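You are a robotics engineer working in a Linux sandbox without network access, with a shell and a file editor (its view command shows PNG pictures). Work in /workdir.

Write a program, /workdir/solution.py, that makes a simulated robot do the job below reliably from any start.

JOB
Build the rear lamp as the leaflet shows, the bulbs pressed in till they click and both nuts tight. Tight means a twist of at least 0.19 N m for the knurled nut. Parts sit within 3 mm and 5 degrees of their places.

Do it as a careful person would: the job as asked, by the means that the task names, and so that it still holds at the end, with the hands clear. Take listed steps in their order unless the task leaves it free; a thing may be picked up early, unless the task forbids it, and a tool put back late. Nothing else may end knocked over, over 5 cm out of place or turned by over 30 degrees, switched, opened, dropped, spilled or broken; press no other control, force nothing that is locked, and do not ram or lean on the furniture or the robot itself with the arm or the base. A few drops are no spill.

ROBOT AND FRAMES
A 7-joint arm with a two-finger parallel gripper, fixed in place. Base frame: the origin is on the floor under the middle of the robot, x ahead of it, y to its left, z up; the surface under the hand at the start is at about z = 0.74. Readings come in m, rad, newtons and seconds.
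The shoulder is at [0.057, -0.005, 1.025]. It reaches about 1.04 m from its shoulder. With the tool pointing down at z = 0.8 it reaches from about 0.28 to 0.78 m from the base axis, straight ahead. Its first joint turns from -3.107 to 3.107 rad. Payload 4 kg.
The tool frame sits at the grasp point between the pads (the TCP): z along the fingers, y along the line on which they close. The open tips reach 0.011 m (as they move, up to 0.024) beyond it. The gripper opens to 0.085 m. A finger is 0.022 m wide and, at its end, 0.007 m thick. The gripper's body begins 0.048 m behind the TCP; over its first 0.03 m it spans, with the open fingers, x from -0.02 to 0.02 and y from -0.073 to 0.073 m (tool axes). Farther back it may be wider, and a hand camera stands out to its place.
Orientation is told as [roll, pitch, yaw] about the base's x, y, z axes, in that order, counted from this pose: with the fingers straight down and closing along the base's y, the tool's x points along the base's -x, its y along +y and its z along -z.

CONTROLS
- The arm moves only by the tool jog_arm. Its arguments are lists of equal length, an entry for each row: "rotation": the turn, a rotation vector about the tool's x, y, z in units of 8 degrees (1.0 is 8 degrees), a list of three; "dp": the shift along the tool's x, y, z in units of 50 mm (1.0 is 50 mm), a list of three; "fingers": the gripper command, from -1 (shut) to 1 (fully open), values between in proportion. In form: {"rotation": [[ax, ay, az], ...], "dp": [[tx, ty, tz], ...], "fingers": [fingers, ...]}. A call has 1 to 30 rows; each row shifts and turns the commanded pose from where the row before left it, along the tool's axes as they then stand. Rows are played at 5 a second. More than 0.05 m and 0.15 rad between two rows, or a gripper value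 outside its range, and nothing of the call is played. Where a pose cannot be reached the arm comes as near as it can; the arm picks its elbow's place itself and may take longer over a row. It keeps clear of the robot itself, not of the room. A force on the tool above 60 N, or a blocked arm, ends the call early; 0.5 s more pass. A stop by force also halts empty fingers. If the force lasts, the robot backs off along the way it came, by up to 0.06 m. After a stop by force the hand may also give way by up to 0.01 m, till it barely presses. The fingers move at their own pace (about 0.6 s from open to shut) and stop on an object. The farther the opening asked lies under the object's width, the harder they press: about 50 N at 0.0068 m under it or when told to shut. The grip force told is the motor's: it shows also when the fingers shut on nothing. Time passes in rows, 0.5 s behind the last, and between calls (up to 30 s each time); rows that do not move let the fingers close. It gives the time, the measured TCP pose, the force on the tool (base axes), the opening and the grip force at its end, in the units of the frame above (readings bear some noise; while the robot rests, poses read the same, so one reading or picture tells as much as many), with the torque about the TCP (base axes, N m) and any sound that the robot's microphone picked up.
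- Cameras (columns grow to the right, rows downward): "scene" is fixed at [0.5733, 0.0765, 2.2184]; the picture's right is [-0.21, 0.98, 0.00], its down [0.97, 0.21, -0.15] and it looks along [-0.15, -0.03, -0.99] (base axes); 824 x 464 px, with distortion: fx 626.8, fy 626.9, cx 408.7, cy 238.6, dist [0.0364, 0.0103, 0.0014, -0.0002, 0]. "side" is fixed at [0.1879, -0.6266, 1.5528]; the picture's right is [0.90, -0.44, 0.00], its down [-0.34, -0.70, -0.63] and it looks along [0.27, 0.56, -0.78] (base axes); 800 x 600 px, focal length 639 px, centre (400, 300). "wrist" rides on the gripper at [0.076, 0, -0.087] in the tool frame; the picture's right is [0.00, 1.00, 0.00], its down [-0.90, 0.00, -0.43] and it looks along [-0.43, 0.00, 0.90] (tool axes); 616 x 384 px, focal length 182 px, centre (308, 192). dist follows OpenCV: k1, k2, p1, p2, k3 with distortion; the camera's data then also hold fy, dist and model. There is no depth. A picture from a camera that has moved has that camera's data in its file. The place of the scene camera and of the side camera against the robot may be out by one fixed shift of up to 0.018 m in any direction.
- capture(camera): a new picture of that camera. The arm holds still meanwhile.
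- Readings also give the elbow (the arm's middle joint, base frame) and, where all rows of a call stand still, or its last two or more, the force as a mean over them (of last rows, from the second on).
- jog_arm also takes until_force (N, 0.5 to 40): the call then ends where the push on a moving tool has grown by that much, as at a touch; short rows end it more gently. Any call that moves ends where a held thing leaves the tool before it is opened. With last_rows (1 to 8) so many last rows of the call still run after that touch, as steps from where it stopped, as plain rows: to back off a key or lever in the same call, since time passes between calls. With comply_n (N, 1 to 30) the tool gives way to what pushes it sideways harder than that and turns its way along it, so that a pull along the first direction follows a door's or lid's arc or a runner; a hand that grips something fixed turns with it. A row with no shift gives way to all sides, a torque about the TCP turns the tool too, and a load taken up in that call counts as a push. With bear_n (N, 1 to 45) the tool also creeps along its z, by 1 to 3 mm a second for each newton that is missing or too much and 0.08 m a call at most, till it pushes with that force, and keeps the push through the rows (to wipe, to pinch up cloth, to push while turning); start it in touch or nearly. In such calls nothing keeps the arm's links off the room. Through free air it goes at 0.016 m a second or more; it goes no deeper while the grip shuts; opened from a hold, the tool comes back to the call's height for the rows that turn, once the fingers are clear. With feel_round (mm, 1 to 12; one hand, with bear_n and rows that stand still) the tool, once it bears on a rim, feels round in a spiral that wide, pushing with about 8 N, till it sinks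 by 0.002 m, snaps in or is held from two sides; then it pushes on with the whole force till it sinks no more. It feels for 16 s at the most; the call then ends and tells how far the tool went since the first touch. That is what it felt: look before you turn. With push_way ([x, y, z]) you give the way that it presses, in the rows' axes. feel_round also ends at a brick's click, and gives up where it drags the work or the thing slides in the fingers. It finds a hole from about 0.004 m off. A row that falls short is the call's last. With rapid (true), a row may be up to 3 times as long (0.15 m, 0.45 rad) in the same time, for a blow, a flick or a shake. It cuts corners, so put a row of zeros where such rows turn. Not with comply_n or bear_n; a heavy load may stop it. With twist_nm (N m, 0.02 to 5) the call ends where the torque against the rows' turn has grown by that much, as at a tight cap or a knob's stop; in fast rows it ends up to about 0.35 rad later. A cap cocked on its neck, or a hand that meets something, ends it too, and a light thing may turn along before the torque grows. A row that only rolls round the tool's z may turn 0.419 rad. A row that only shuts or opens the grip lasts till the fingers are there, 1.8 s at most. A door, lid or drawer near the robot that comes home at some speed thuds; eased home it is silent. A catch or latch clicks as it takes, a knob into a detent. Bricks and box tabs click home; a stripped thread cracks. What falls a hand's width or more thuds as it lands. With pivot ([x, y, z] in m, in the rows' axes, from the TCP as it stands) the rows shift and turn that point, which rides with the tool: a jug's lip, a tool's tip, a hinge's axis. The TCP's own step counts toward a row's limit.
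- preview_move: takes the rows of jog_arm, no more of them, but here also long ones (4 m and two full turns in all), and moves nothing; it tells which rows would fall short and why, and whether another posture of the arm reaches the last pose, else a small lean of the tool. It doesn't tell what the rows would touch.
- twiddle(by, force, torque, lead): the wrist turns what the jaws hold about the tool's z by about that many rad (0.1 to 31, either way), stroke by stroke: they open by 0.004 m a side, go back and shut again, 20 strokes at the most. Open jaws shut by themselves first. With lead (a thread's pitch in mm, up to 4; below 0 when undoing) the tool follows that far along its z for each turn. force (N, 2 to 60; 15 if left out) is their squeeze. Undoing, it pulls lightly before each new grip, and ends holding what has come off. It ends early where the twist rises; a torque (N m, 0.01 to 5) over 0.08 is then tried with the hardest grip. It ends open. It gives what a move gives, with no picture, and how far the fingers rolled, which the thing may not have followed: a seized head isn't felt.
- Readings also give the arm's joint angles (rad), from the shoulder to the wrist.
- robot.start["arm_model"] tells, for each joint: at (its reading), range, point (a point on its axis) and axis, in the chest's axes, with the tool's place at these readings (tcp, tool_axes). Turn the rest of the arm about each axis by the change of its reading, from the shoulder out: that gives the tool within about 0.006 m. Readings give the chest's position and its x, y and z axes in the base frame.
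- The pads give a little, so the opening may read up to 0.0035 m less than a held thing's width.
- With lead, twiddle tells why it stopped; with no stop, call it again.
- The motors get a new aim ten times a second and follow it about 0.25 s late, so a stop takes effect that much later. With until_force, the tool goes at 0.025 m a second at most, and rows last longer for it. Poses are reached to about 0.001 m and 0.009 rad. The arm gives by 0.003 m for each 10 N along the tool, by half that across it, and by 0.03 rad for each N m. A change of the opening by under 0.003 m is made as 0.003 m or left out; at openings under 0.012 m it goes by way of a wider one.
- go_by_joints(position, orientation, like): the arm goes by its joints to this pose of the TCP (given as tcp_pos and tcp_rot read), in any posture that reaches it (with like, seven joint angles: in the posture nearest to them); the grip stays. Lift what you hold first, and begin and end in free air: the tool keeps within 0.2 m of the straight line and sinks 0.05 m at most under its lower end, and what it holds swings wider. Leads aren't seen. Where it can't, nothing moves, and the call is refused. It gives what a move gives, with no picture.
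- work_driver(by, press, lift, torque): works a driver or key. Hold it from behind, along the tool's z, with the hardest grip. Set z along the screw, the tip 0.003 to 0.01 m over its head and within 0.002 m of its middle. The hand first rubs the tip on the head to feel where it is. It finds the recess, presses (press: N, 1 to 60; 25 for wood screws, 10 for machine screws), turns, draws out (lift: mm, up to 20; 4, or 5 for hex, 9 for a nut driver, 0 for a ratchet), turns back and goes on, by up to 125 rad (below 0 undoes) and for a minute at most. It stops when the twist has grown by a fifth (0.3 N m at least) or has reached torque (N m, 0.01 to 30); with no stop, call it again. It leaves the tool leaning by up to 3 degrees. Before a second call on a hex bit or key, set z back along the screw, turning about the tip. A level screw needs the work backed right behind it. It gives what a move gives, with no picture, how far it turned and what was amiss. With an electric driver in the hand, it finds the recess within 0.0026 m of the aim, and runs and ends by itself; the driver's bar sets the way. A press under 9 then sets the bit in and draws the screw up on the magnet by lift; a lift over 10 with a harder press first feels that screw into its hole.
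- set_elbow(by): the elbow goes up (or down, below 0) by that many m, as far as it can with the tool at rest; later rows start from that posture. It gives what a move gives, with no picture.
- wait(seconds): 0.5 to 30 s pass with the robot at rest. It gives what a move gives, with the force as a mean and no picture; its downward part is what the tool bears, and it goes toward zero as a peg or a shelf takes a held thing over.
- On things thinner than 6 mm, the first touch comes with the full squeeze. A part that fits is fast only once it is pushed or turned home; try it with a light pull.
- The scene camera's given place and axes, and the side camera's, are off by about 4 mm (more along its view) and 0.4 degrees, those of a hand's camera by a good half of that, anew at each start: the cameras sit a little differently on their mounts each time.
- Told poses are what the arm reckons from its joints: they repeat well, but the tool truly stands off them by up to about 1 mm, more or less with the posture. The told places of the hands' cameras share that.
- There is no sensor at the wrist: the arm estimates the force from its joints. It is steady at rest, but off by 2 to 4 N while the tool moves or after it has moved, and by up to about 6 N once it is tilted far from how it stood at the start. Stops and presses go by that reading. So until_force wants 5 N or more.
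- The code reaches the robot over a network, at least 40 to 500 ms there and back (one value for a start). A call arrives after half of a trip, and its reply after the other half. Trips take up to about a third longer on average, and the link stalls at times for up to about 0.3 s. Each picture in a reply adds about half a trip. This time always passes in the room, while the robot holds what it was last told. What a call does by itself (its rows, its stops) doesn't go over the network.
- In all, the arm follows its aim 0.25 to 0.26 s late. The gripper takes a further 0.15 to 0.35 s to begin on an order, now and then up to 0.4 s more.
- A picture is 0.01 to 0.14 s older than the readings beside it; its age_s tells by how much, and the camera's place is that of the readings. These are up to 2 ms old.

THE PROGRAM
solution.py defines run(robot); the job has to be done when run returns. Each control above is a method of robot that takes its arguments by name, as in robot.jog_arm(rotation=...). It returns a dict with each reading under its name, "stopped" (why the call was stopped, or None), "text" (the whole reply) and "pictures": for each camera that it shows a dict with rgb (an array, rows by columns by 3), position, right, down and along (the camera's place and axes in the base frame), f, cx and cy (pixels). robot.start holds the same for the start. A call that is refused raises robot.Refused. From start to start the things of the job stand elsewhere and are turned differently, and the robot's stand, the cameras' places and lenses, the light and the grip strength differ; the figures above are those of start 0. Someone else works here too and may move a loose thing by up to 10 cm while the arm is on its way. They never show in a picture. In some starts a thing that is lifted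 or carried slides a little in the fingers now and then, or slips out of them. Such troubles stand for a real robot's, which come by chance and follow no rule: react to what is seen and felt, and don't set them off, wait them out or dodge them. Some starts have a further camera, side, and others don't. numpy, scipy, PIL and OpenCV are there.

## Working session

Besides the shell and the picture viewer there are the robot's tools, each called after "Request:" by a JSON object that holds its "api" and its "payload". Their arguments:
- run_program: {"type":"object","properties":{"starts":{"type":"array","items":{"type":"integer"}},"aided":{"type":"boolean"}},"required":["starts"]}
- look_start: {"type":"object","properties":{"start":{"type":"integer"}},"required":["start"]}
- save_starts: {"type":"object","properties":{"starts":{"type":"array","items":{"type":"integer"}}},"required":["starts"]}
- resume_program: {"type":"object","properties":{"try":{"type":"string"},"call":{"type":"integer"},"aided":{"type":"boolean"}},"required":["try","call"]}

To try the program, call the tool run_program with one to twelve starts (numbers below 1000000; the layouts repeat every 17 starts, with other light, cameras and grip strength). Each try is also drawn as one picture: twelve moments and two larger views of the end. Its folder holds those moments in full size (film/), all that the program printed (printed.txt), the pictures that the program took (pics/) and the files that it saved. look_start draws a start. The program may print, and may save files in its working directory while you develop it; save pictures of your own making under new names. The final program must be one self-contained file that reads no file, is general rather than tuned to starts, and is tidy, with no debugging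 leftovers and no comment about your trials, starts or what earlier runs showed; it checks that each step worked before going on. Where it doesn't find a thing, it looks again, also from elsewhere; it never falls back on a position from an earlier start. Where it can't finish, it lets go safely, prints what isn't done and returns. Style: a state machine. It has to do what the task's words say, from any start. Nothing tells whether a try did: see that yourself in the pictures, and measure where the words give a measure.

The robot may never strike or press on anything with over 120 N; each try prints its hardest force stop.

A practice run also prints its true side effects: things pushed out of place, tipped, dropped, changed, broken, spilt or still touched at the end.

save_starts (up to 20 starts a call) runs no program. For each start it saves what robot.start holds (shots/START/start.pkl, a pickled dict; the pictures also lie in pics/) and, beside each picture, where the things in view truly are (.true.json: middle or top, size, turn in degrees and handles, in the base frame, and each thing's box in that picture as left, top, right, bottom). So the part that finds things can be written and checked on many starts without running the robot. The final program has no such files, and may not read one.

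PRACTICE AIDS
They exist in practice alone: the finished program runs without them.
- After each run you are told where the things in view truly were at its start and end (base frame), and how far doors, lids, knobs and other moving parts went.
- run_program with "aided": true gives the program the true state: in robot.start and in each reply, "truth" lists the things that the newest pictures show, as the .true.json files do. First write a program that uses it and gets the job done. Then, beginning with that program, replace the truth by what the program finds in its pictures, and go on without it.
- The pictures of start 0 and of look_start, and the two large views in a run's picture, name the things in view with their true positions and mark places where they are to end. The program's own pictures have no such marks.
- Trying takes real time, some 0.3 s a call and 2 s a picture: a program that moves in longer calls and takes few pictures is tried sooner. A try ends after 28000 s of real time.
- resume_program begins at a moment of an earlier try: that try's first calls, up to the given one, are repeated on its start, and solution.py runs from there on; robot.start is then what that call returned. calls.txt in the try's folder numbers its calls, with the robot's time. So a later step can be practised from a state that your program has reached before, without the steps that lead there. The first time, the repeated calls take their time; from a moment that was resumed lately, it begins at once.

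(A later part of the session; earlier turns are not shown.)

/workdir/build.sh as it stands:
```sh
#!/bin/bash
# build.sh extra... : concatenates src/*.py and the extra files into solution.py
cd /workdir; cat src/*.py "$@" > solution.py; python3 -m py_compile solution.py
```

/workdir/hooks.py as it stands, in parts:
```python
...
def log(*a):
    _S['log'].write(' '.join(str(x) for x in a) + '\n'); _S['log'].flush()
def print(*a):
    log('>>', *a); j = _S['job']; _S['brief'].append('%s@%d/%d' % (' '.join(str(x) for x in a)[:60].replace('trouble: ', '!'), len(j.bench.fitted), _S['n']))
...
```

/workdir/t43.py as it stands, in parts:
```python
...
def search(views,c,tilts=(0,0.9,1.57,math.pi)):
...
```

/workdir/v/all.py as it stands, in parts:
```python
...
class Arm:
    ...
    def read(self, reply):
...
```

```bash
cd /workdir && cat src/50_bench.py src/55_hand.py hooks.py
```

```text
# ---------------------------------------------------------------- the bench and what stands on it

CLUTTER = 0.036
NEAR = 0.13
FRONT_EDGE = 0.17
LEAFLET_HALF, LEAFLET_DEPTH, LEAFLET_TOP = 0.21, 0.2, 0.275
LEAFLET_BODY = np.vstack([box_corners((0, LEAFLET_DEPTH), (-LEAFLET_HALF, LEAFLET_HALF), (0,)),
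                          box_corners((0.08, LEAFLET_DEPTH), (-LEAFLET_HALF, LEAFLET_HALF), (LEAFLET_TOP,))])


def finger_points(opening, width):
    """Points on the open fingers, as low as they come while they close to a width; tool frame."""
    y, tip = opening / 2, tip_reach(width)
    finger = box_corners((-0.012, -0.004, 0.004, 0.012), (y + 0.001, y + 0.009), tip - vec(0, 0.01, 0.02, 0.03))
    return np.vstack([finger, finger * (1, -1, 1)])


def hand_points(opening):
    """Points on the hand behind the fingers, its camera and the wrist; tool frame."""
    y, tip = opening / 2, tip_reach(opening)
    knuckle = np.vstack([box_corners((-0.0135, 0, 0.0135), (y, y + 0.021), (tip - 0.036,)),
                         box_corners((-0.0195, 0, 0.0195), (y + 0.016, y + 0.033), (tip - 0.047,)),
                         box_corners((-0.02, 0.02), (0.045, 0.073), (-0.08,))])
    palm = box_corners((-0.03, 0, 0.03), (-0.025, 0, 0.025), (-0.05, -0.08))
    camera = Mount().told(box_corners((-0.023, 0, 0.023), (-0.023, 0, 0.023), (0.002, -0.026)))
    boxes = np.vstack([box_corners((-0.06,), (-0.025, 0, 0.025), (-0.11, -0.15)), box_corners((0.085,), (-0.045, 0, 0.045), (-0.18,))])
    wrist = lathe([(0.048, -0.13), (0.048, -0.2), (0.055, -0.26), (0.07, -0.32)])[::6]
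    return np.vstack([knuckle, knuckle * (1, -1, 1), palm, camera, boxes, wrist])


class Bench:
    """Knows where the lamp and the leaflet stand and what is on the lamp, and so where the hand may go."""

    def __init__(self):
        self.lamp = None
        self.leaflet = None
        self.fitted = []
        self.plates = []

    @property
    def covered(self):
        """How high the plates on the housing reach."""
        return max([0.0] + [part.seat + part.thickness for part, _ in self.fitted if part in PLATES])

    def standing(self):
        """The bodies of the bulbs, lenses and nuts on the lamp."""
        return [self.lamp(part.body + (x, 0, part.seat)) for part, x in self.fitted if part not in PLATES]

    def hulls(self):
        """The bodies that are left out when a loose part is looked for."""
        studs = [self.lamp(NUT.body + (x, 0, NUT.seat)) for x in STUDS]
        sockets = [self.lamp(Lens.body + (x, 0, Lens.seat)) for x in SOCKETS]
        return [self.lamp(LAMP_BODY), *studs, *sockets] + ([self.leaflet(LEAFLET_BODY)] if self.leaflet else [])

    def solids(self):
        """The lamp as boxes along its axis: (x, half length, half width, top)."""
        boxes = [(0.0, *LAMP_HALF, self.covered)] + [(x, STUD_R, STUD_R, STUD_TOP) for x in STUDS]
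        boxes += [(x, 0.011, 0.011, SOCKET_TOP) for x in SOCKETS]
        for part, x in self.fitted:
            half, _, top = part.body.max(0)
            boxes += [] if part in PLATES else [(x, 0.9 * half, 0.9 * half, part.seat + top)]
        return np.array(boxes)

    def headroom(self, points, floor, margin, doubt=0.008):
        """How far the lowest point is above the floor, the lamp and the leaflet, grown by margin and the leaflet also by doubt."""
        ground = np.full(len(points), floor)
        if self.lamp:
            x, y, _ = self.lamp.inv()(points).T[:, :, None]
            at, half_x, half_y, top = self.solids().T
            if margin > 0.01:
                at, (half_x, half_y), top = 0.0, LAMP_HALF, LAMP_TOP
            inside = (abs(x - at) < half_x + margin) & (abs(y) < half_y + margin)
            ground = np.maximum(ground, (inside * (self.lamp.p[2] + top + min(margin, 0.012))).max(1))
        if self.leaflet:
            x, y, _ = self.leaflet.inv()(points).T
            spare = margin + doubt
            inside = (abs(y) < LEAFLET_HALF + spare) & (-spare < x) & (x < LEAFLET_DEPTH + spare)
            ground = np.maximum(ground, inside * (TABLE + np.minimum(3.3 * (x + spare), LEAFLET_TOP + spare)))
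        return float((points[:, 2] - ground).min())

    def risk(self, tool, opening, width, views):
        """Infinite if the hand would hit something fixed; else grows with its low points not seen over bare bench."""
        fingers, hand = tool(finger_points(opening, width)), tool(hand_points(opening))
        if self.headroom(fingers, TABLE - 0.002, 0.0) < 0 or self.headroom(hand, TABLE + 0.008, 0.005) < 0:
            return math.inf
        points = np.vstack([fingers, hand])
        bare = np.max([view.tint_at("bench", points) for view in views] or [np.ones(len(points))], axis=0)
        blocked = 0.6 * ramp(bare, 0.5, 0.2) * ramp(points[:, 2] - TABLE, CLUTTER + 0.004, 0.012)
        for plate in self.plates:
            local = plate.inv()(points)
            blocked += ramp((PLATE_HALF - abs(local[:, :2])).min(1), 0.0, 0.003) * (local[:, 2] < 0.012)
        return float(blocked.sum())

    def overhang(self, path):
        """How many poses of a path lie out beyond the bench's front edge."""
        return sum(self.lamp.inv()(pose.p)[1] > FRONT_EDGE for pose in path)

    def routes(self, start, goal, points, centre):
        """Ways from start to goal that keep the points clear of everything, as low as they can."""
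        found = []
        for dip in (0.0, 0.1, 0.3):
            for extra_turns in (0, 1, -1):
                way = [start] + arc(start, goal, centre, dip, extra_turns)
                needs = vec(*(pose.p[2] - min(0, self.headroom(pose(points), TABLE + CLUTTER + 0.012, 0.02)) for pose in way))
                apart = np.maximum(abs(np.subtract.outer(range(len(way)), range(len(way)))) - 1, 0)
                way = [pose.at_height(z) for pose, z in zip(way, (needs - 0.03 * apart).max(1))]
                found.append(line(start, way[0]) + way[1:] + line(way[-1], goal))
        return found

    def lamp_in(self, view):
        """The lamp as this picture shows it, which takes out what the arm's posture adds to the error."""
        view = view.masked(self.standing())
        plates = [self.lamp(part.body + UP * part.seat) for part, _ in self.fitted if part in PLATES]
        sights = [(view, lambda eye: housing_edges(eye, self.covered)), (view.masked([self.lamp(LAMP_BODY), *plates]), jig_edges)]
        seen, fit = fit_pose(sights, self.lamp, [0.0007, 0.0007, 0.0002, STIFF, STIFF, 0.002], (3, 1.5, 1.5))
        return seen if fit.share > 0.5 and fit.count > 25 else self.lamp

    def locate_fallen(self, views, part, near):
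        """The pose of such a part in any attitude, also on top of other things, from two close pictures."""
        views = [view.masked(self.standing() + [self.leaflet(LEAFLET_BODY)]) for view in views]
        spots = []
        for blob in part.blobs:
            found = [spot for height in np.arange(0.008, 0.085, 0.007) for spot in blob.find(views, flat(near) + UP * (TABLE + height), NEAR)]
            spots += [spot for _, spot in sorted(found, key=lambda spot: -spot[0])[:6]]
        sights = [(view, part.edges) for view in views]

        def worth(entry):
            return entry[1].count * part.credit(views, entry[0])

        rough = [fit_pose(sights, spot @ attitude, part.tumble, (6, 3, 1.5)) for spot in spots for attitude in part.attitudes]
        fits = [fit_pose(sights, pose, part.tumble, (3, 2, 1.5, 1.5)) for pose, _ in sorted(rough, key=worth)[-8:]]
        fits = [(pose, fit) for pose, fit in fits if worth((pose, fit)) and all(looks_right(view, part, pose, fit, 0.5) for view in views)
                and -0.004 < self.headroom(pose(part.body), TABLE, 0.0, -0.01) < CLUTTER]
        if fits:
            pose = max(fits, key=worth)[0]
            hovering = part.lowest(pose) - TABLE
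            return pose.raised(-hovering) if hovering < 0.004 and isinstance(part, Turned) else pose
        on_rim = attitudes(0.011, (math.pi / 2,), np.radians(np.arange(0, 360, 10)))
        guesses = [spot.at_height(max(spot.p[2] - 0.008, TABLE + NUT_R)) @ attitude for spot in spots for attitude in on_rim]
        return nut_on_rim(views, guesses) if part is NUT and spots else None


def nut_on_rim(views, guesses):
    """The pose of a nut that lies on its rim, which shows grey on top while its faces mirror the bench; None if there is none."""
    greys = [tint_of("grey", view.soft) * view.open for view in views]
    grid = box_corners(range(-3, 4), range(-3, 4), (0,))
    found = []
    for pose in guesses:
        for step in (0.0025, 0.0007):
            scores = sum(weight * view.sample(grey, view.project(pose(points) + step * grid[:, None])).mean(1)
                         for view, grey in zip(views, greys) for points, weight in ((NUT.rim, 1.0), (NUT.beside_rim, -0.6)))
            pose = pose.shifted(step * grid[scores.argmax()])
        found.append((scores.max() / len(views), pose))
    score, pose = max(found, key=lambda entry: entry[0])
    alone = min(view.tint_at("pale", ring(pose(UP * NUT_TOP / 2), 0.025, 36)[0]).mean() for view in views) < 0.05
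    return pose if score > 0.7 and alone and all(NUT.shows_knurl(view, pose) for view in views) else None


def fit_held(view, part, holds):
    """Finds a part anew in the hand, given the poses that it has had there.

    Returns its pose (None if it does not show), and whether it has slid or swivelled to a new one.
    """
    across = view.tool.R[:, 1]
    ahead = unit(np.cross(across, UP))
    pads = Pose(view.tool(UP * (tip_reach(view.width) - PAD_DEPTH)), np.array([ahead, across, np.cross(ahead, across)]).T)

    def fit_from(hold, start, sigma, reaches):
        between = pads.inv() @ view.tool @ hold
        fit = fit_edges([(view, part.edges, lambda x: (pads.nudged(start + x) @ between, None))], sigma, reaches)
        return view.tool.inv() @ pads.nudged(start + fit.x) @ between, fit

    def merit(entry):
        return entry[1].merit

    def likelier(old, new):
        return new if merit(new) > merit(old) + 8 + 0.1 * old[1].count else old

    firm = max((fit_from(hold, np.zeros(6), (part.creep, 0.0002, 0.001, 0.01, 0.005, 0.005), (3, 1.5, 1.5)) for hold in holds), key=merit)
    sunk = max((fit_from(holds[0], vec(0, 0, -down, 0, swivel, 0), (1.5 * part.creep, 0.0003, 0.003, *part.sway), (5, 3, 1.5, 1.5))
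                for down in (0.002, 0.007, 0.012, 0.017) for swivel in part.swivels), key=merit)
    best = likelier(firm, sunk)
    for skid in part.skids:
        best = likelier(best, fit_from(firm[0], vec(skid, 0, 0, 0, 0, 0), (0.002, 0.0003, 0.002, *part.sway), (5, 3, 1.5, 1.5)))
    return (best[0], best is not firm) if best[1].share > 0.45 else (None, False)


def looks_right(view, part, pose, fit, least=0.55):
    return fit.share > least and fit.count > 36 * least and part.colour_share(view, pose) > 0.8 * least


def seen_again(view, part, pose, least=0.38):
    """The part's pose refined in a new picture; None if it is not there."""
    if part is NUT and pose.tilt > 1.5:
        return nut_on_rim([view], [pose]) and pose
    pose, fit = fit_pose([(view, part.edges)], pose, part.play, (4, 3, 1.5, 1.5))
    return pose if looks_right(view, part, pose, fit, least) or (fit.share > least + 0.17 and fit.count > 20) else None


def locate(view, part, near, radius=NEAR):
    """The pose of such a part as it lies ready near a point, from a close picture; None if there is none."""
    found = []
    for score, spot in part.stencil.find([view], flat(near) + UP * (TABLE + part.plan_height), radius, leniency=0.4):
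        fits = [(*fit_pose([(view, part.edges)], guess, sigma), trust) for guess, sigma, trust in part.guesses(spot)]
        pose, fit, _ = max(fits, key=lambda entry: entry[1].count * entry[2])
        if looks_right(view, part, pose, fit):
            found.append((fit.share + score - norm(flat(pose.p - near)), pose))
    return max(found, key=lambda entry: entry[0])[1] if found else None


def seen_in_place(view, part, place):
    """The pose of a part that is in a place on the lamp or straight above it; None if the picture shows none."""
    fits = [fit_pose([(view, part.edges)], place.raised(by), (0.001, 0.001, 0.002, 0.02, 0.02, 0.01), (4, 3, 1.5, 1.5))
            for by in (0.0, 0.005, 0.01)]
    pose, fit = max(fits, key=lambda entry: entry[1].count)
    if part is BEZEL:  # the reflector under it has the same outline
        own, under = (fit_pose([(view, plate.edges)], place.raised(plate.seat - part.seat),
                               (0.0007, 0.0007, 0.0005, 0.005, 0.003, 0.005), (3, 1.5, 1.5))[1] for plate in (BEZEL, REFLECTOR))
        if own.share < under.share + 0.14:
            return None
    return pose if looks_right(view, part, pose, fit, 0.5) else None


# ---------------------------------------------------------------- the hand with its camera

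HIGH = 1.12
LOOKING = 0.078


class Hand:
    """Moves the arm round the bench, carries a part and takes the pictures."""

    def __init__(self, robot):
        self.robot, self.arm, self.bench, self.mount = robot, Arm(robot), Bench(), Mount()
        self.fixed = {name: np.zeros(3) for name in robot.start["pictures"] if name != "wrist"}
        self.part, self.held, self.holds = None, None, []

    @property
    def carries(self):
        return self.arm.load_width is not None

    def points(self):
        own = [finger_points(self.arm.width, self.arm.width), hand_points(self.arm.width)]
        return np.vstack(own + ([self.held(self.part.body)] if self.carries else []))

    def azimuth(self, point):
        return bearing(point - self.arm.kin.shoulder)

    def routes(self, goal):
        """The ways to a pose, best first; a load is kept over the bench."""
        routes = self.bench.routes(self.arm.aim, goal, self.points(), self.arm.kin.shoulder)
        return sorted(routes, key=lambda route: len(route) + (10 * self.bench.overhang(route) if self.carries else 0))

    def go(self, goal):
        if not self.travel(goal):
            raise Trouble("a pose could not be reached")

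    def travel(self, goal):
        """Travels towards a pose over everything that stands on the bench; False if the arm falls short of it."""
        arm = self.arm
        least = min(0.1, arm.kin.margin(arm.joints) - 0.02)
        route = next((route for route in self.routes(goal) if arm.kin.follow(route, arm.joints) > least), None)
        if route and not arm.play(route) and "force" in arm.stopped:
            raise Trouble("the hand met something on its way")
        if self.arrive(goal):
            return True
        self.rise()
        arm.repose(self.lookout(self.azimuth(goal.p)))
        arm.play(max(self.routes(goal), key=lambda route: min(0.1, arm.kin.follow(route, arm.joints))))
        return self.arrive(goal)

    def arrive(self, goal):
        """Makes up for a small shortfall; whether the tool is at the pose then."""
        arm = self.arm
        if arm.miss(goal, 0.0) > 0.002 and arm.miss(goal) < 0.015:
< truncated lines 276-287 >
... def lookout(self, azimuth):
        """A pose high up and near the shoulder, not so far round that the hand would meet the robot's body."""
        azimuth = float(np.clip(azimuth, -1.6, 1.6))
        return Pose(flat(self.arm.kin.shoulder) + 0.4 * heading(azimuth) + UP * HIGH, tool_axes(azimuth + math.pi, -0.5))

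    def straight_down(self, point):
        return Pose(point, tool_axes(self.azimuth(point) + math.pi))

    def look(self):
        self.arm.rest()
        return View(self.robot.capture(camera="wrist")["pictures"]["wrist"], self.arm.width, self.mount)

    def look_round(self):
        """New pictures from the fixed cameras, by name, with the arm left out."""
        views = {}
        for name, shift in self.fixed.items():
            views[name] = View(self.robot.capture(camera=name)["pictures"][name]).masked(self.arm.hulls())
            views[name].camera = views[name].told.shifted(shift)
        return views

    def viewpoint(self, target, distance, yaw, pitch, slant):
        """The tool's pose that puts the camera at a distance from a target, looking down at that slant."""
        sight = tool_axes(yaw, slant)[:, 2]
        return Pose(target - distance * sight, tool_axes(yaw, pitch)) @ Pose(-CAMERA_AT)

    def look_from(self, options):
        """Takes a picture from the best of some (cost, pose); None if the hand can be at none of them."""
        points = self.points()
        clear = [(cost, self.arm.kin.ease(pose), pose) for cost, pose in options
                 if self.bench.headroom(pose(points), TABLE + CLUTTER + 0.012, 0.015) > 0]
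        rated = [(cost - ease, pose) for cost, ease, pose in clear if ease > 0]
        if not rated:
            return None
        self.travel(min(rated, key=lambda entry: entry[0])[1])
        return self.look()

    def look_at(self, target, distance=0.2):
        """Looks at a point from above, as straight down as it can."""
        outwards = self.azimuth(target) + math.pi
        return self.look_from([(abs(slant) + 0.3 * abs(swivel) + 5 * farther,
                                self.viewpoint(target, distance + farther, outwards + swivel, pitch, slant))
                               for swivel in (0.0, 0.8, -0.8, 1.6, -1.6) for farther in (0.0, 0.04)
                               for pitch, slant in ((-0.35, 0.0), (0.0, 0.1), (-0.6, -0.3), (-0.85, -0.5), (0.0, 0.4), (0.3, 0.4))])

    def look_from_beside(self):
        """Looks at the same place as before, from a hand's width to one side."""
        return self.look_from([(5 * (higher - abs(aside)), (self.arm.aim @ Pose((0, aside, 0))).raised(higher))
                               for aside in (0.09, -0.09, 0.05, -0.05) for higher in (0.0, 0.04)])

    def look_at_load(self):
        """Takes a picture and finds the carried part in the hand anew; returns the view with the part left out."""
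        view = self.look()
        held, slid = fit_held(view, self.part, self.holds)
        self.held = held or self.held
        if slid:
            self.holds.append(held)
        return view.masked([(view.tool @ self.held)(self.part.body)])

    def make_room(self):
        """Spreads the fingers a little, which eases aside a loose neighbour that stopped them on their way down."""
        arm, opening = self.arm, self.arm.opening
        arm.grip(min(OPEN, opening + 0.009))
        arm.move(arm.aim.raised(0.005))
        arm.grip(opening)

    def close(self, part, pose, grasp):
        """Shuts the fingers on a part, which squares it up between the pads."""
        arm = self.arm
        arm.grip(max(0.0, grasp.width - part.squeeze))
        if not arm.grips(grasp.width, part.wider):
            arm.grip(grasp.opening)
            raise Trouble(f"the fingers did not close on the {part.name}")
        error = arm.pose.inv() @ grasp.tool
        self.held = Pose(error.p * (1, 0, 1), turn(turn_of(error.R) * (0, 1, 0))) @ grasp.tool.inv() @ pose
        self.part, self.holds, arm.load_width = part, [self.held], arm.width

    def let_go(self, gap=0.006):
        self.arm.grip(min(OPEN, self.arm.width + 2 * gap))
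        self.arm.move(self.arm.aim.raised(0.06), 0.02)

    def set_down(self):
        """Lowers whatever is between the fingers till it bears on something, and lets go."""
        self.arm.load_width = None
        self.arm.feel(TABLE + 0.005, 0.004)
        self.let_go(0.008)




# ==== practice hooks (never part of the final file)
import pickle, time, traceback, builtins, io, base64, zlib
np.set_printoptions(precision=4, suppress=True, linewidth=220)
_S = {'shots': [], 'job': None, 'state': '', 'truth': None, 'n': 0, 'snaps': {}, 'log': None, 'brief': []}
def log(*a):
    _S['log'].write(' '.join(str(x) for x in a) + '\n'); _S['log'].flush()
def print(*a):
    log('>>', *a); j = _S['job']; _S['brief'].append('%s@%d/%d' % (' '.join(str(x) for x in a)[:60].replace('trouble: ', '!'), len(j.bench.fitted), _S['n']))
def _true(part):
    return [t for t in (_S['truth'] or []) if part.name in t['name']]
def _parts(): return list({id(p): p for p, _ in STEPS}.values())
def _plain(o):
    if isinstance(o, Part): return ('@part', o.name)
    if isinstance(o, (Pose, Mount, Bench, Grasp)): return ('@obj', type(o).__name__, {k: _plain(v) for k, v in o.__dict__.items()})
    if isinstance(o, (View, _Spy, Job, Hand, Arm, Kinematics)): return ('@skip',)
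    if isinstance(o, np.ndarray): return o
    if callable(o): return ('@state', getattr(o, '__name__', ''))
    if isinstance(o, (list, tuple)): return type(o)(_plain(x) for x in o)
    if isinstance(o, dict): return {k: _plain(v) for k, v in o.items() if k not in ('pictures',)}
    return o
def _fancy(o, job):
    if isinstance(o, tuple) and o and isinstance(o[0], str) and o[0][:1] == '@':
        if o[0] == '@part': return next(p for p in _parts() if p.name == o[1])
        if o[0] == '@state': return getattr(job, o[1], None)
        if o[0] == '@skip': return None
        C = globals()[o[1]]; x = C() if C is not Grasp else object.__new__(C); x.__dict__.update({k: _fancy(v, job) for k, v in o[2].items()}); return x
    if isinstance(o, (list, tuple)): return type(o)(_fancy(x, job) for x in o)
    if isinstance(o, dict): return {k: _fancy(v, job) for k, v in o.items()}
    return o
class _Spy:
    def __init__(self, robot, start): self._r = robot; self.start = start; self.Refused = robot.Refused
    def __getattr__(self, name):
        f = getattr(self._r, name)
        def call(**kw):
            r = f(**kw); _S['n'] += 1
            if r.get('truth') is not None and (name == 'capture' and kw['camera'] == 'wrist'): _S['truth'] = r['truth']
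            if name == 'capture':
                j = _S['job']; p = dict(r['pictures'][kw['camera']]); m = j.hand.mount
                p['rgb'] = cv2.imencode('.png', p['rgb'])[1]
                _S['shots'].append(dict(tag='%s %s' % (_S['state'], kw['camera']), pic=p, width=j.arm.width, mount=(m.true.p, m.true.R), cam=kw['camera'], call=_S['n'], truth=r.get('truth'), step=len(j.bench.fitted), shift=j.hand.fixed.get(kw['camera']),
                    joints=j.arm.joints, lamp=j.bench.lamp and (j.bench.lamp.p, j.bench.lamp.R), leaflet=j.bench.leaflet and (j.bench.leaflet.p, j.bench.leaflet.R), held=j.hand.held and (j.hand.held.p, j.hand.held.R), pose=j.pose and (j.pose.p, j.pose.R)))
            elif r.get('stopped') or r.get('heard') or name == 'twiddle' or _S['state'] in VERBOSE:
                st = r.get('stopped') or ''
                log('      #%d %s t=%.0f p=%s F=%s T=%s w=%.4f/%.0f stop=%r heard=%r %s' % (_S['n'], name, r['clock'], r['tcp_pos'], r['wrist_force'], r['torque'], r['width'], r['gripper_force'], 'touch' if 'as was asked' in st else st[:200], r.get('heard'), r.get('fingers rolled', '')))
                if 'left the tool' in st: _S['brief'].append('SLIP(%s)' % _S['state'])
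                if 'thud' in str(r.get('heard')): _S['brief'].append('THUD(%s)' % _S['state'])
            return r
        return call
VERBOSE = ('draw_near',)
def _wrap_state(name):
    f = getattr(Job, name)
    def g(self):
        _S['state'] = name; a = self.arm
        _S['snaps'][_S['n']] = (name, [_plain(o.__dict__) for o in (self, self.hand, self.arm)])
        log('[%s] step %d call %d shot %d t=%.0f p=%s q=%s' % (name, len(self.bench.fitted), _S['n'], len(_S['shots']), a.reply['clock'], a.pose.p.round(3), a.joints.round(1)))
        t0 = time.process_time(); r = f(self)
        if name == 'survey' or name == 'calibrate':
            m = self.hand.mount
            log('    lamp', self.bench.lamp.p, round(self.bench.lamp.yaw, 4), 'leaflet', self.bench.leaflet.p, round(self.bench.leaflet.yaw, 2), 'mount', ((m.true.p - m.told.p) * 1000).round(1), (turn_of(m.true.R @ m.told.R.T) * 1000).round(1))
        if name == 'find' and self.pose: log('    found', self.part.name, self.pose(self.part.body.mean(0)), 'tilt %.2f' % math.acos(min(1, self.pose.R[2, 2])), [(t['centre'], t['tilt']) for t in _true(self.part)], 'cpu %.1f' % (time.process_time() - t0))
        if name == 'plan':
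            g_ = self.part.grasps(self.pose)[self.choice]
            log('    grasp', self.choice, 'cost %.2f risk %.2f ease %.2f pitch %.2f w %.3f/%.3f' % (g_.cost, self.bench.risk(g_.tool, g_.opening, g_.width, [self.view]), self.kin.ease(g_.tool), g_.tool.tilt, g_.width, g_.opening), 'rest', self.resting_place and self.resting_place.p, 'plates', len(self.bench.plates), 'cpu %.1f' % (time.process_time() - t0))
        if name == 'bring' and self.hand.carries: log('    lined up', ((self.bench.lamp.inv() @ a.pose @ self.hand.held)([(0, 0, 0), (self.part.lever, 0, 0)]).ravel() * 1000).round(1))
        if name == 'gauge':
            _S['state'] = 'peek'; self.hand.look(); log('    gauge %.1f' % (self.nut_height * 1000), 'true', [((self.bench.lamp.inv()(t['centre']) * 1000 - vec(self.x * 1000, 0, 31.5)).round(1).tolist(), t['tilt']) for t in _true(NUT)])
        if name == 'check':
            log('    seen', self.part.name, self.pose and (self.bench.lamp.inv()(self.pose.p) * 1000 - vec(self.x, 0, self.part.seat) * 1000).round(1), self.pose and round(self.pose.tilt, 3), r.__name__)
            if _S['truth']: log('    true', [(self.bench.lamp.inv()(t['centre']) * 1000).round(1).tolist() + [t['tilt']] for t in _true(self.part)])
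        return r
    g.__name__ = name; setattr(Job, name, g)
for _n in 'survey calibrate find plan take draw_near lay_down bring insert draw_out press gauge run_down check tighten recover give_up withdraw report'.split():
    _wrap_state(_n)
_fp, _cal, _fh, _height, _letgo, _fallen, _go, _play = fit_pose, calibrate, fit_held, Job.heights, Hand.let_go, Bench.locate_fallen, Hand.go, Arm.play
def fit_pose(sights, guess, sigma, reaches=(6, 3, 1.5, 1.5)):
    P, f = _fp(sights, guess, sigma, reaches)
    if _S['state'] not in ('find', 'plan'): log('      fit', np.round(f.x * 1000, 1), 'share %.2f n %d' % (f.share, f.count))
    return P, f
def fit_held(view, part, holds):
    h, slid = _fh(view, part, holds); held = holds[0]
    c = vec(0, 0, (part.body[:, 2].max() + part.body[:, 2].min()) / 2)
    T = _true(part); tt = min(T, key=lambda t: norm(vec(*t['centre']) - view.tool.p)) if T else None
    log('      held', (held(c) * 1000).round(1), 'now', h and ((h(c) - held(c)) * 1000).round(1), h and round(math.degrees((view.tool @ h).tilt), 1), 'SLID' if slid else '',
        'TRUE', tt and ((view.tool.inv()(tt['centre']) - held(c)) * 1000).round(1), tt and tt['tilt'])
    if slid or not h: _S['brief'].append('%s@%d' % ('slid' if slid else 'unseen', len(_S['job'].bench.fitted)))
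    return h, slid
def height(self):
    h = _height(self); log('      height %.1f (enough %.1f) low %.1f' % (h.max() * 1000, self.part.enough * 1000, h.min() * 1000)); return h
Job.heights = height
def let_go(self, gap=0.006):
    _letgo(self, gap)
    if _S['state'] == 'tighten' and _S['truth']:
        self.look(); log('    nuts', [((self.bench.lamp.inv()(t['centre']) * 1000).round(1).tolist(), t.get('yaw'), t['tilt']) for t in _true(NUT)])
Hand.let_go = let_go
def locate_fallen(self, views, part, near):
    t0 = time.process_time(); p = _fallen(self, views, part, near)
    log('      fallen near', near, '->', p and p(part.body.mean(0)), p and p.R[:, 2], [(t['centre'], t['tilt']) for t in _true(part)], 'cpu %.1f' % (time.process_time() - t0)); return p
Bench.locate_fallen = locate_fallen
DROPS = {}
def go(self, goal):
    step = len(self.bench.fitted)
    _S['drop'] = DROPS.pop(step) if _S['state'] == 'bring' and self.carries and step in DROPS else None
    return _go(self, goal)
def play(self, path, **options):
    t = _S.pop('drop', None)
    if t is not None:
        k = max(1, int(len(path) * t)); _play(self, path[:k]); log('    INJECTED DROP at', self.pose.p, _S['job'].bench.lamp.inv()(self.pose.p)); _S['brief'].append('DROP')
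        self.robot.jog_arm(rotation=[[0, 0, 0]] * 3, dp=[[0, 0, 0]] * 3, fingers=[min(1.0, 2 * (self.width + 0.012) / OPEN - 1)] * 3)
        self.load_width = None; raise Slip('the part left the fingers')
    try: return _play(self, path, **options)
    except Slip:
        L = _S['job'].bench.lamp.inv()
        log('      slip on path', [((L(r.p) * 1000).round().astype(int).tolist(), round(r.yaw, 2)) for r in path[::max(1, len(path) // 12)]], 'rows', len(path), 'at', L(self.pose.p), round(self.pose.yaw, 2)); raise
Hand.go, Arm.play = go, play
def calibrate(views, mount, housing):
    r = _cal(views, mount, housing); log('      cal', np.round(r[2].x * 1000, 1), 'share %.2f n %d' % (r[2].share, r[2].count)); return r
def run(robot):
    _S['log'] = open('log.txt', 'w'); start = dict(robot.start); snap = None
    if 'SNAPSHOT' in globals():
        first, _S['n'], snap = pickle.loads(zlib.decompress(base64.b64decode(SNAPSHOT))); start = {**first, **{k: v for k, v in start.items() if k not in ('pictures', 'arm_model')}}
    else: first = {**start, 'pictures': dict.fromkeys(start['pictures'])}
    job = _S['job'] = Job(_Spy(robot, start))
    if 'PLAN_DROPS' in globals(): DROPS.update(PLAN_DROPS(np.random.default_rng(zlib.crc32(repr(first['joint angles']).encode() + bytes(np.asarray(robot.start['pictures']['scene']['rgb'][::50, ::50]).ravel()) if not snap else b'')))); log('drops', DROPS)
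    try:
        if snap:
            for o, d in zip((job, job.hand, job.arm), snap[1]):
                o.__dict__.update({k: _fancy(v, job) for k, v in d.items() if not (isinstance(v, tuple) and v == ('@skip',)) and k != 'survey_views'})
            job.bench = job.hand.bench
            state = getattr(job, snap[0])
            if 'RESUME' in globals(): state = RESUME(job) or state
            job.run(state)
        else: job.run(job.survey)
    except BaseException: log(traceback.format_exc()); builtins.print(traceback.format_exc()[-600:])
    finally:
        pickle.dump(_S['shots'], open('shots.pkl', 'wb')); pickle.dump((first, _S['snaps']), open('snaps.pkl', 'wb')); builtins.print('; '.join(_S['brief'])[-700:])
```

```bash
cd /workdir && ls runs | tail -15; cat lg.sh; ./lg.sh 046 1016 7 200 | head -70
```

```text
043_start1012
044_start1011
045_start1012
046_start1013
046_start1014
046_start1015
046_start1016
046_start1017
046_start1018
046_start1019
046_start1020
046_start1021
046_start1022
046_start1023
046_start1024
#!/bin/bash
# lg.sh RUN START STEP
awk -v s="step $3 " '/^\[/{f=index($0,s)>0} f' runs/$(printf %03d $1)_start$2/log.txt | grep -v "^      fit" | cut -c1-${4:-210}awk: fatal: cannot open file `runs/038_start1016/log.txt' for reading: No such file or directory
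```

```bash
cd /workdir && cat t68.py; cat stats.py; cat resume.py; ls runs/*1016* 
```

```text
import glob,re,numpy as np
E=[];H=[]
for f in sorted(glob.glob('runs/0[23]*/log.txt')):
    blocks=re.split(r'(?m)^(?=\[)',open(f).read())
    for i,b in enumerate(blocks):
        m=re.match(r'\[bring\] step ([567]) ',b)
        if m:
            for now,tru in re.findall(r'now \[(.*?)\] [\d.]+ (?:SLID)? ?TRUE \[(.*?)\]',b):
                E.append(np.array(tru.split(),float)-np.array(now.split(),float))
        m=re.match(r'\[insert\] step ([567]) ',b)
        if m:
            h=re.findall(r'height ([-\d.]+) ',b)
            if len(h)>=2: H.append(float(h[-1]))
E=np.array(E);print(len(E));print(np.percentile(E,[0,1,5,25,50,75,95,99,100],axis=0).round(1))
print(len(H),np.percentile(H,[0,1,5,25,50,75,95,99,100]).round(1), sorted(H)[-10:])
import sys,glob,re,collections
for d in sorted(glob.glob(f'runs/{int(sys.argv[1]):03d}_*'),key=lambda d:int(d.split('start')[1])):
    L=[(m.group(1),int(m.group(2)),int(m.group(3)),int(m.group(4))) for m in re.finditer(r'^\[(\w+)\] step (\d+) call (\d+) shot \d+ t=(\d+)',open(d+'/log.txt').read(),re.M)]
    J=[int(l.split()[0]) for l in open(d+'/calls.txt') if 'go_by' in l]
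    where=[next((f'{s}{k}' for s,k,c,t in L[::-1] if c<j),'') for j in J][2:]
    ins=collections.Counter(k for s,k,c,t in L if s=='insert'); lay=collections.Counter(k for s,k,c,t in L if s=='lay_down')
    print(d[9:],'inserts',''.join(str(min(ins[k],9)) for k in range(11)),'lay',''.join(str(min(lay[k],9)) for k in range(11)),'joints',' '.join(where))
"""resume.py RUN.START CALL [extra files]: builds solution.py to go on from that snapshot"""
import sys, pickle, glob, zlib, base64, subprocess
run, start = sys.argv[1].split('.'); call = int(sys.argv[2])
d = glob.glob(f'/workdir/runs/{int(run):03d}_start{start}')[0]
first, snaps = pickle.load(open(d + '/snaps.pkl', 'rb'))
open('/workdir/v/snap.py', 'w').write('\nSNAPSHOT = %r\n' % base64.b64encode(zlib.compress(pickle.dumps((first, call, snaps[call])))).decode())
subprocess.run(['/workdir/build.sh', 'hooks.py', 'v/snap.py', *sys.argv[3:]]); print(d, snaps[call][0])
calls.txt
film
film.png
log.txt
pics
printed.txt
shots.pkl
snaps.pkl
solution.py
```

```bash
cd /workdir && awk -v s="step 7 " '/^\[/{f=index($0,s)>0} f' runs/046_start1016/log.txt | cut -c1-220 | head -70; sed -n 615,645p runs/046_start1016/calls.txt | cut -c1-200
```

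```text
[find] step 7 call 591 shot 153 t=897 p=[0.54  0.248 0.881] q=[ 0.7  0.7  0.4  1.4 -0.3  1.1  1.3]
    found white lens [ 0.8178 -0.1186  0.7536] tilt 0.00 [([0.819, -0.118, 0.756], 0)] cpu 0.8
[plan] step 7 call 600 shot 157 t=909 p=[ 0.762 -0.196  0.844] q=[-0.   1.   0.6  1.1 -0.8  0.9  0.6]
    grasp 13 cost 0.80 risk 0.00 ease 1.00 pitch 0.40 w 0.046/0.070 rest None plates 0 cpu 0.2
[take] step 7 call 600 shot 157 t=909 p=[ 0.762 -0.196  0.844] q=[-0.   1.   0.6  1.1 -0.8  0.9  0.6]
      fit [-0.3 -1.4  0.1  0.1 -0.1  0. ] share 0.74 n 57
      fit [-0.4  0.   0.2  0.1 -0.1 -0. ] share 0.82 n 62
[bring] step 7 call 611 shot 159 t=927 p=[ 0.812 -0.123  0.803] q=[-0.   1.2  0.8  0.8 -1.2  1.2 -1.9]
      held [ 1.4  0.  17.4] now [-0.4  0.  -0.9] 0.1  TRUE [-1.4  0.3  1.2] 0
      fit [-0.1 -0.   0.  -0.  -0.  -0.3] share 0.74 n 37
    lined up [-62.5  -0.3  24.1 -88.5  14.7  24.1]
[insert] step 7 call 619 shot 160 t=943 p=[0.541 0.192 0.827] q=[0.8 0.9 0.4 1.4 0.1 1.1 1. ]
      height 24.1 (enough 18.0) low 24.1
      #620 jog_arm t=945 p=[0.5409, 0.192, 0.8246] F=[0.1, -3.1, -0.4] T=[0.19, -0.1, 0.17] w=0.0461/20 stop='touch' heard=None 
      height 21.5 (enough 18.0) low 21.5
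[draw_out] step 7 call 620 shot 160 t=945 p=[0.541 0.192 0.825] q=[0.8 0.9 0.4 1.4 0.1 1.1 1. ]
      height 21.5 (enough 18.0) low 21.5
      height 24.0 (enough 18.0) low 24.0
[bring] step 7 call 622 shot 160 t=947 p=[0.54  0.192 0.827] q=[0.8 0.9 0.4 1.4 0.1 1.1 1. ]
      held [ 1.4  0.  17.4] now [-0.4  0.  -0.9] 0.1  TRUE [-2.  -0.2  0.8] 0
      fit [-0.1 -0.1  0.  -0.  -0.  -0.4] share 0.74 n 37
    lined up [-63.   -0.5  23.4 -88.8  14.6  23.7]
[insert] step 7 call 631 shot 161 t=958 p=[0.541 0.192 0.826] q=[0.8 0.9 0.4 1.3 0.1 1.2 1. ]
      height 23.4 (enough 18.0) low 23.4
      #632 jog_arm t=960 p=[0.5408, 0.1921, 0.8247] F=[0.8, -2.5, 2.1] T=[0.22, 0.05, -0.03] w=0.0461/21 stop='touch' heard=None 
      height 21.6 (enough 18.0) low 21.6
[draw_out] step 7 call 632 shot 161 t=960 p=[0.541 0.192 0.825] q=[0.8 0.9 0.4 1.3 0.1 1.2 1. ]
      height 21.6 (enough 18.0) low 21.6
      height 23.1 (enough 18.0) low 23.1
[bring] step 7 call 634 shot 161 t=962 p=[0.54  0.191 0.826] q=[0.8 0.9 0.4 1.3 0.1 1.2 1. ]
      held [ 1.4  0.  17.4] now [-0.  0. -0.] 0.1  TRUE [-1.3  0.2  0.6] 6
      fit [-0.   0.  -0.   0.  -0.  -0.3] share 0.68 n 34
    lined up [-61.5  -0.2  24.  -87.5  14.8  24. ]
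[insert] step 7 call 640 shot 162 t=969 p=[0.54  0.193 0.828] q=[0.8 0.9 0.3 1.3 0.1 1.1 1. ]
      height 24.0 (enough 18.0) low 24.0
      height 17.0 (enough 18.0) low 17.0
[check] step 7 call 643 shot 162 t=974 p=[0.54  0.194 0.879] q=[0.8 0.8 0.3 1.3 0.1 1.3 1. ]
      fit [ 0.  -0.   0.   0.  -0.   0.1] share 0.84 n 79
      fit [ 1.1  0.3  1.4 -0.1 16.3  0. ] share 0.84 n 65
      fit [ 1.7  0.3 -2.9  0.5 16.   0. ] share 0.86 n 66
      fit [ 0.7  0.1 -1.7 -0.9  2.5  0. ] share 0.36 n 28
    seen white lens [1.7 0.3 2.1] 0.016 end_step
    true [[-61.0, 0.4, 30.3, 0]]
[check] step 7 call 645 shot 163 t=975 p=[0.54  0.193 0.879] q=[0.8 0.8 0.3 1.3 0.1 1.3 1. ]
      fit [ 0.  -0.1  0.   0.  -0.   0.2] share 0.84 n 79
      fit [ 0.1 -0.2 -0.1  1.2  1.5 -0. ] share 0.29 n 22
      fit [-0.3  0.3 -0.2 -2.7  4.3 -0.1] share 0.24 n 18
      fit [ 0.3  0.4 -0.8 -4.9  8.6 -0. ] share 0.28 n 21
      fit [ 0.1 -0.   0.   0.  -0.   1.2] share 0.91 n 135
      fit [ 0.1  0.3 -0.2 -3.6  1.6  0. ] share 0.17 n 11
      fit [-0.1  0.1 -0.1 -0.9 -0.6 -0. ] share 0.12 n 8
      fit [ 0.3  0.3 -0.  -3.2  2.5  0. ] share 0.16 n 10
      fit [-0.  -0.   0.  -0.   0.   0.2] share 0.86 n 79
      fit [-0.2  0.6  0.5 -8.2 -4.5 -0.1] share 0.22 n 17
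      fit [-0.5 -0.1 -0.7  2.5 -7.2  0. ] share 0.23 n 18
      fit [ 0.7  0.4  0.6 -1.4  3.9 -0. ] share 0.30 n 23
>> trouble: the red lens is not in its place
[recover] step 7 call 654 shot 166 t=986 p=[0.53  0.142 0.879] q=[ 0.6  0.6  0.5  1.6 -0.3  1.   0.5]
[find] step 7 call 655 shot 166 t=988 p=[0.53  0.143 0.929] q=[ 0.6  0.6  0.5  1.5 -0.3  1.1  0.4]
      fallen near [0.5402 0.249  0.7717] -> [0.5289 0.2549 0.8024] [-0.1326  0.0761  0.9882] [([0.529, 0.256, 0.806], 10)] cpu 8.0
    found red lens [0.5289 0.2549 0.8024] tilt 0.15 [([0.529, 0.256, 0.806], 10)] cpu 8.2
[plan] step 7 call 661 shot 168 t=994 p=[0.531 0.144 0.863] q=[ 0.6  0.7  0.5  1.6 -0.4  0.9  0.5]
    grasp 27 cost 0.00 risk 0.00 ease 1.00 pitch 0.00 w 0.046/0.070 rest [0.422  0.2487 0.7435] plates 0 cpu 0.6
[take] step 7 call 663 shot 170 t=994 p=[0.531 0.144 0.863] q=[ 0.6  0.7  0.5  1.6 -0.4  0.9  0.5]
      fit [ 0.2  0.4 -0.   0.1  0.1 -0. ] share 0.69 n 53
      fit [ 0.2  1.3 -0.1  0.   0.  -0. ] share 0.61 n 47
[lay_down] step 7 call 675 shot 172 t=1020 p=[0.528 0.257 0.852] q=[ 1.   0.9  1.   1.5 -0.8  1.2 -1.5]
      #677 jog_arm t=1025 p=[0.42, 0.2476, 0.7738] F=[1.7, -1.5, 0.8] T=[0.02, -0.02, 0.08] w=0.0461/18 stop='touch' heard=None 
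[find] step 7 call 679 shot 172 t=1028 p=[0.42  0.247 0.834] q=[ 1.2  0.7  1.   1.9 -0.8  0.9 -1.4]
    found red lens [0.421  0.247  0.7535] tilt 0.00 [([0.421, 0.248, 0.756], 0)] cpu 0.4
615 937.8 s capture
616 939.0 s jog_arm
617 941.2 s jog_arm
618 942.2 s jog_arm
619 943.3 s jog_arm
620 945.4 s jog_arm
621 946.2 s jog_arm
622 947.1 s jog_arm
623 948.8 s jog_arm
624 949.8 s jog_arm
625 950.0 s capture
626 951.4 s jog_arm
627 953.6 s jog_arm
628 954.7 s jog_arm
629 955.7 s jog_arm
630 956.8 s jog_arm
631 957.8 s jog_arm
632 959.9 s jog_arm
633 960.8 s jog_arm
634 961.6 s jog_arm
635 963.3 s jog_arm
636 964.3 s jog_arm
637 964.6 s capture
638 965.8 s jog_arm
639 968.0 s jog_arm
640 969.1 s jog_arm
641 971.5 s jog_arm
642 972.8 s jog_arm
643 974.2 s jog_arm
644 975.3 s jog_arm
645 975.4 s capture
```

```bash
cd /workdir && cat > t70.py <<'EOF'
import glob,re,numpy as np
rows=[]
for f in sorted(glob.glob('runs/0[234]*/log.txt')):
    run=int(f[5:8])
    if run<25: continue
    blocks=re.split(r'(?m)^(?=\[)',open(f).read())
    pitch=None; first=False
    for i,b in enumerate(blocks):
        m=re.match(r'\[plan\] step ([567]) ',b)
        if m:
            q=re.search(r'pitch ([\d.]+)',b)
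            if q: pitch=float(q[1]); first=True
        m=re.match(r'\[bring\] step ([567]) ',b)
        if m:
            h=re.findall(r'held \[(.*?)\] now \[(.*?)\] [\d.]+ (SLID)? ?TRUE \[(.*?)\]',b)
            held=h[0] if h else None
        m=re.match(r'\[insert\] step ([567]) ',b)
        if m and first:
            first=False
            h=re.findall(r'height ([-\d.]+) ',b)
            if len(h)>=2 and held:
                rows.append((f[5:-8],int(m[1]),pitch,float(h[-1]),np.array(held[1].split(),float),np.array(held[3].split(),float),held[2]))
for p in (0,0.2,0.4):
    R=[r for r in rows if r[2]==p]
    if not R: continue
    print(p,len(R),'hits',sum(r[3]>18 for r in R),'now',np.mean([r[4] for r in R],0).round(2),np.std([r[4] for r in R],0).round(2),'true',np.median([r[5] for r in R],0).round(2),np.std([r[5] for r in R],0).round(2),'diff',np.mean([r[5]-r[4] for r in R],0).round(2),np.std([r[5]-r[4] for r in R],0).round(2))
for s in (5,6,7):
    R=[r for r in rows if r[1]==s]
    print(s,len(R),'hits',sum(r[3]>18 for r in R),'diff',np.mean([r[5]-r[4] for r in R],0).round(2),np.std([r[5]-r[4] for r in R],0).round(2))
for r in rows:
    if r[3]>18: print(r)
EOF
python t70.py
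```

```text
0 160 hits 7 now [-0.    0.   -0.17] [0.1  0.04 0.98] true [-0.3  0.   0.1] [0.92 0.76 0.74] diff [-0.24 -0.07  0.31] [0.92 0.76 0.9 ]
0.2 60 hits 3 now [-0.1   0.    0.29] [0.29 0.02 1.64] true [0.2  0.05 0.3 ] [1.31 0.8  0.47] diff [ 0.16 -0.04  0.  ] [1.41 0.8  1.6 ]
0.4 27 hits 2 now [-0.11  0.01  0.01] [0.26 0.03 0.83] true [-0.1  0.2  0.5] [1.73 0.6  0.58] diff [0.04 0.08 0.53] [1.78 0.6  0.98]
5 84 hits 7 diff [-0.29 -0.01  0.3 ] [0.89 0.74 0.62]
6 83 hits 1 diff [ 0.21 -0.15 -0.05] [1.28 0.75 1.03]
7 80 hits 4 diff [-0.26  0.01  0.54] [1.29 0.77 1.5 ]
('027_start16', 7, 0.0, 20.9, array([ 0.9,  0.1, -1.9]), array([-0.5,  0.6,  0.8]), 'SLID')
('028_start51', 5, 0.2, 20.1, array([0., 0., 0.]), array([ 0.3, -0.4, -0.1]), '')
('028_start51', 6, 0.0, 19.7, array([ 0. , -0. ,  0.6]), array([-0.3, -0.6, -0.2]), '')
('028_start60', 5, 0.0, 21.3, array([ 0.,  0., -0.]), array([ 0.3, -0.2,  0.1]), '')
('028_start60', 5, 0.2, 22.8, array([-0.1,  0. , -0.3]), array([-0.2,  0.3,  0.4]), '')
('032_start106', 5, 0.0, 18.8, array([0.1, 0. , 0. ]), array([0.8, 0.1, 0.3]), '')
('036_start110', 5, 0.0, 21.1, array([-0.1, -0. , -1. ]), array([-0.8, -0.7, -0.3]), '')
('037_start1002', 7, 0.2, 20.3, array([ 0.1,  0. , -1.1]), array([-1.2,  0.4,  0. ]), '')
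('037_start1009', 7, 0.0, 20.7, array([-0. ,  0. , -1.5]), array([-2.6,  0.2,  0.2]), '')
('037_start1010', 5, 0.0, 20.8, array([-0.1,  0. , -0.9]), array([-1.3,  0.8,  0.2]), '')
('046_start1016', 7, 0.4, 21.5, array([-0.4,  0. , -0.9]), array([-1.4,  0.3,  1.2]), '')
('046_start1022', 5, 0.4, 20.4, array([-0.1, -0. , -0.3]), array([-2.7,  0.1,  1.8]), '')
```

```bash
cd /workdir && ./build.sh && md5sum solution.py && wc -l solution.py && grep -n -i "truth\|pickle\|open(" solution.py | head
```

```text
0899f86e3e05e59efc0fcebaac33b866  solution.py
2031 solution.py
```

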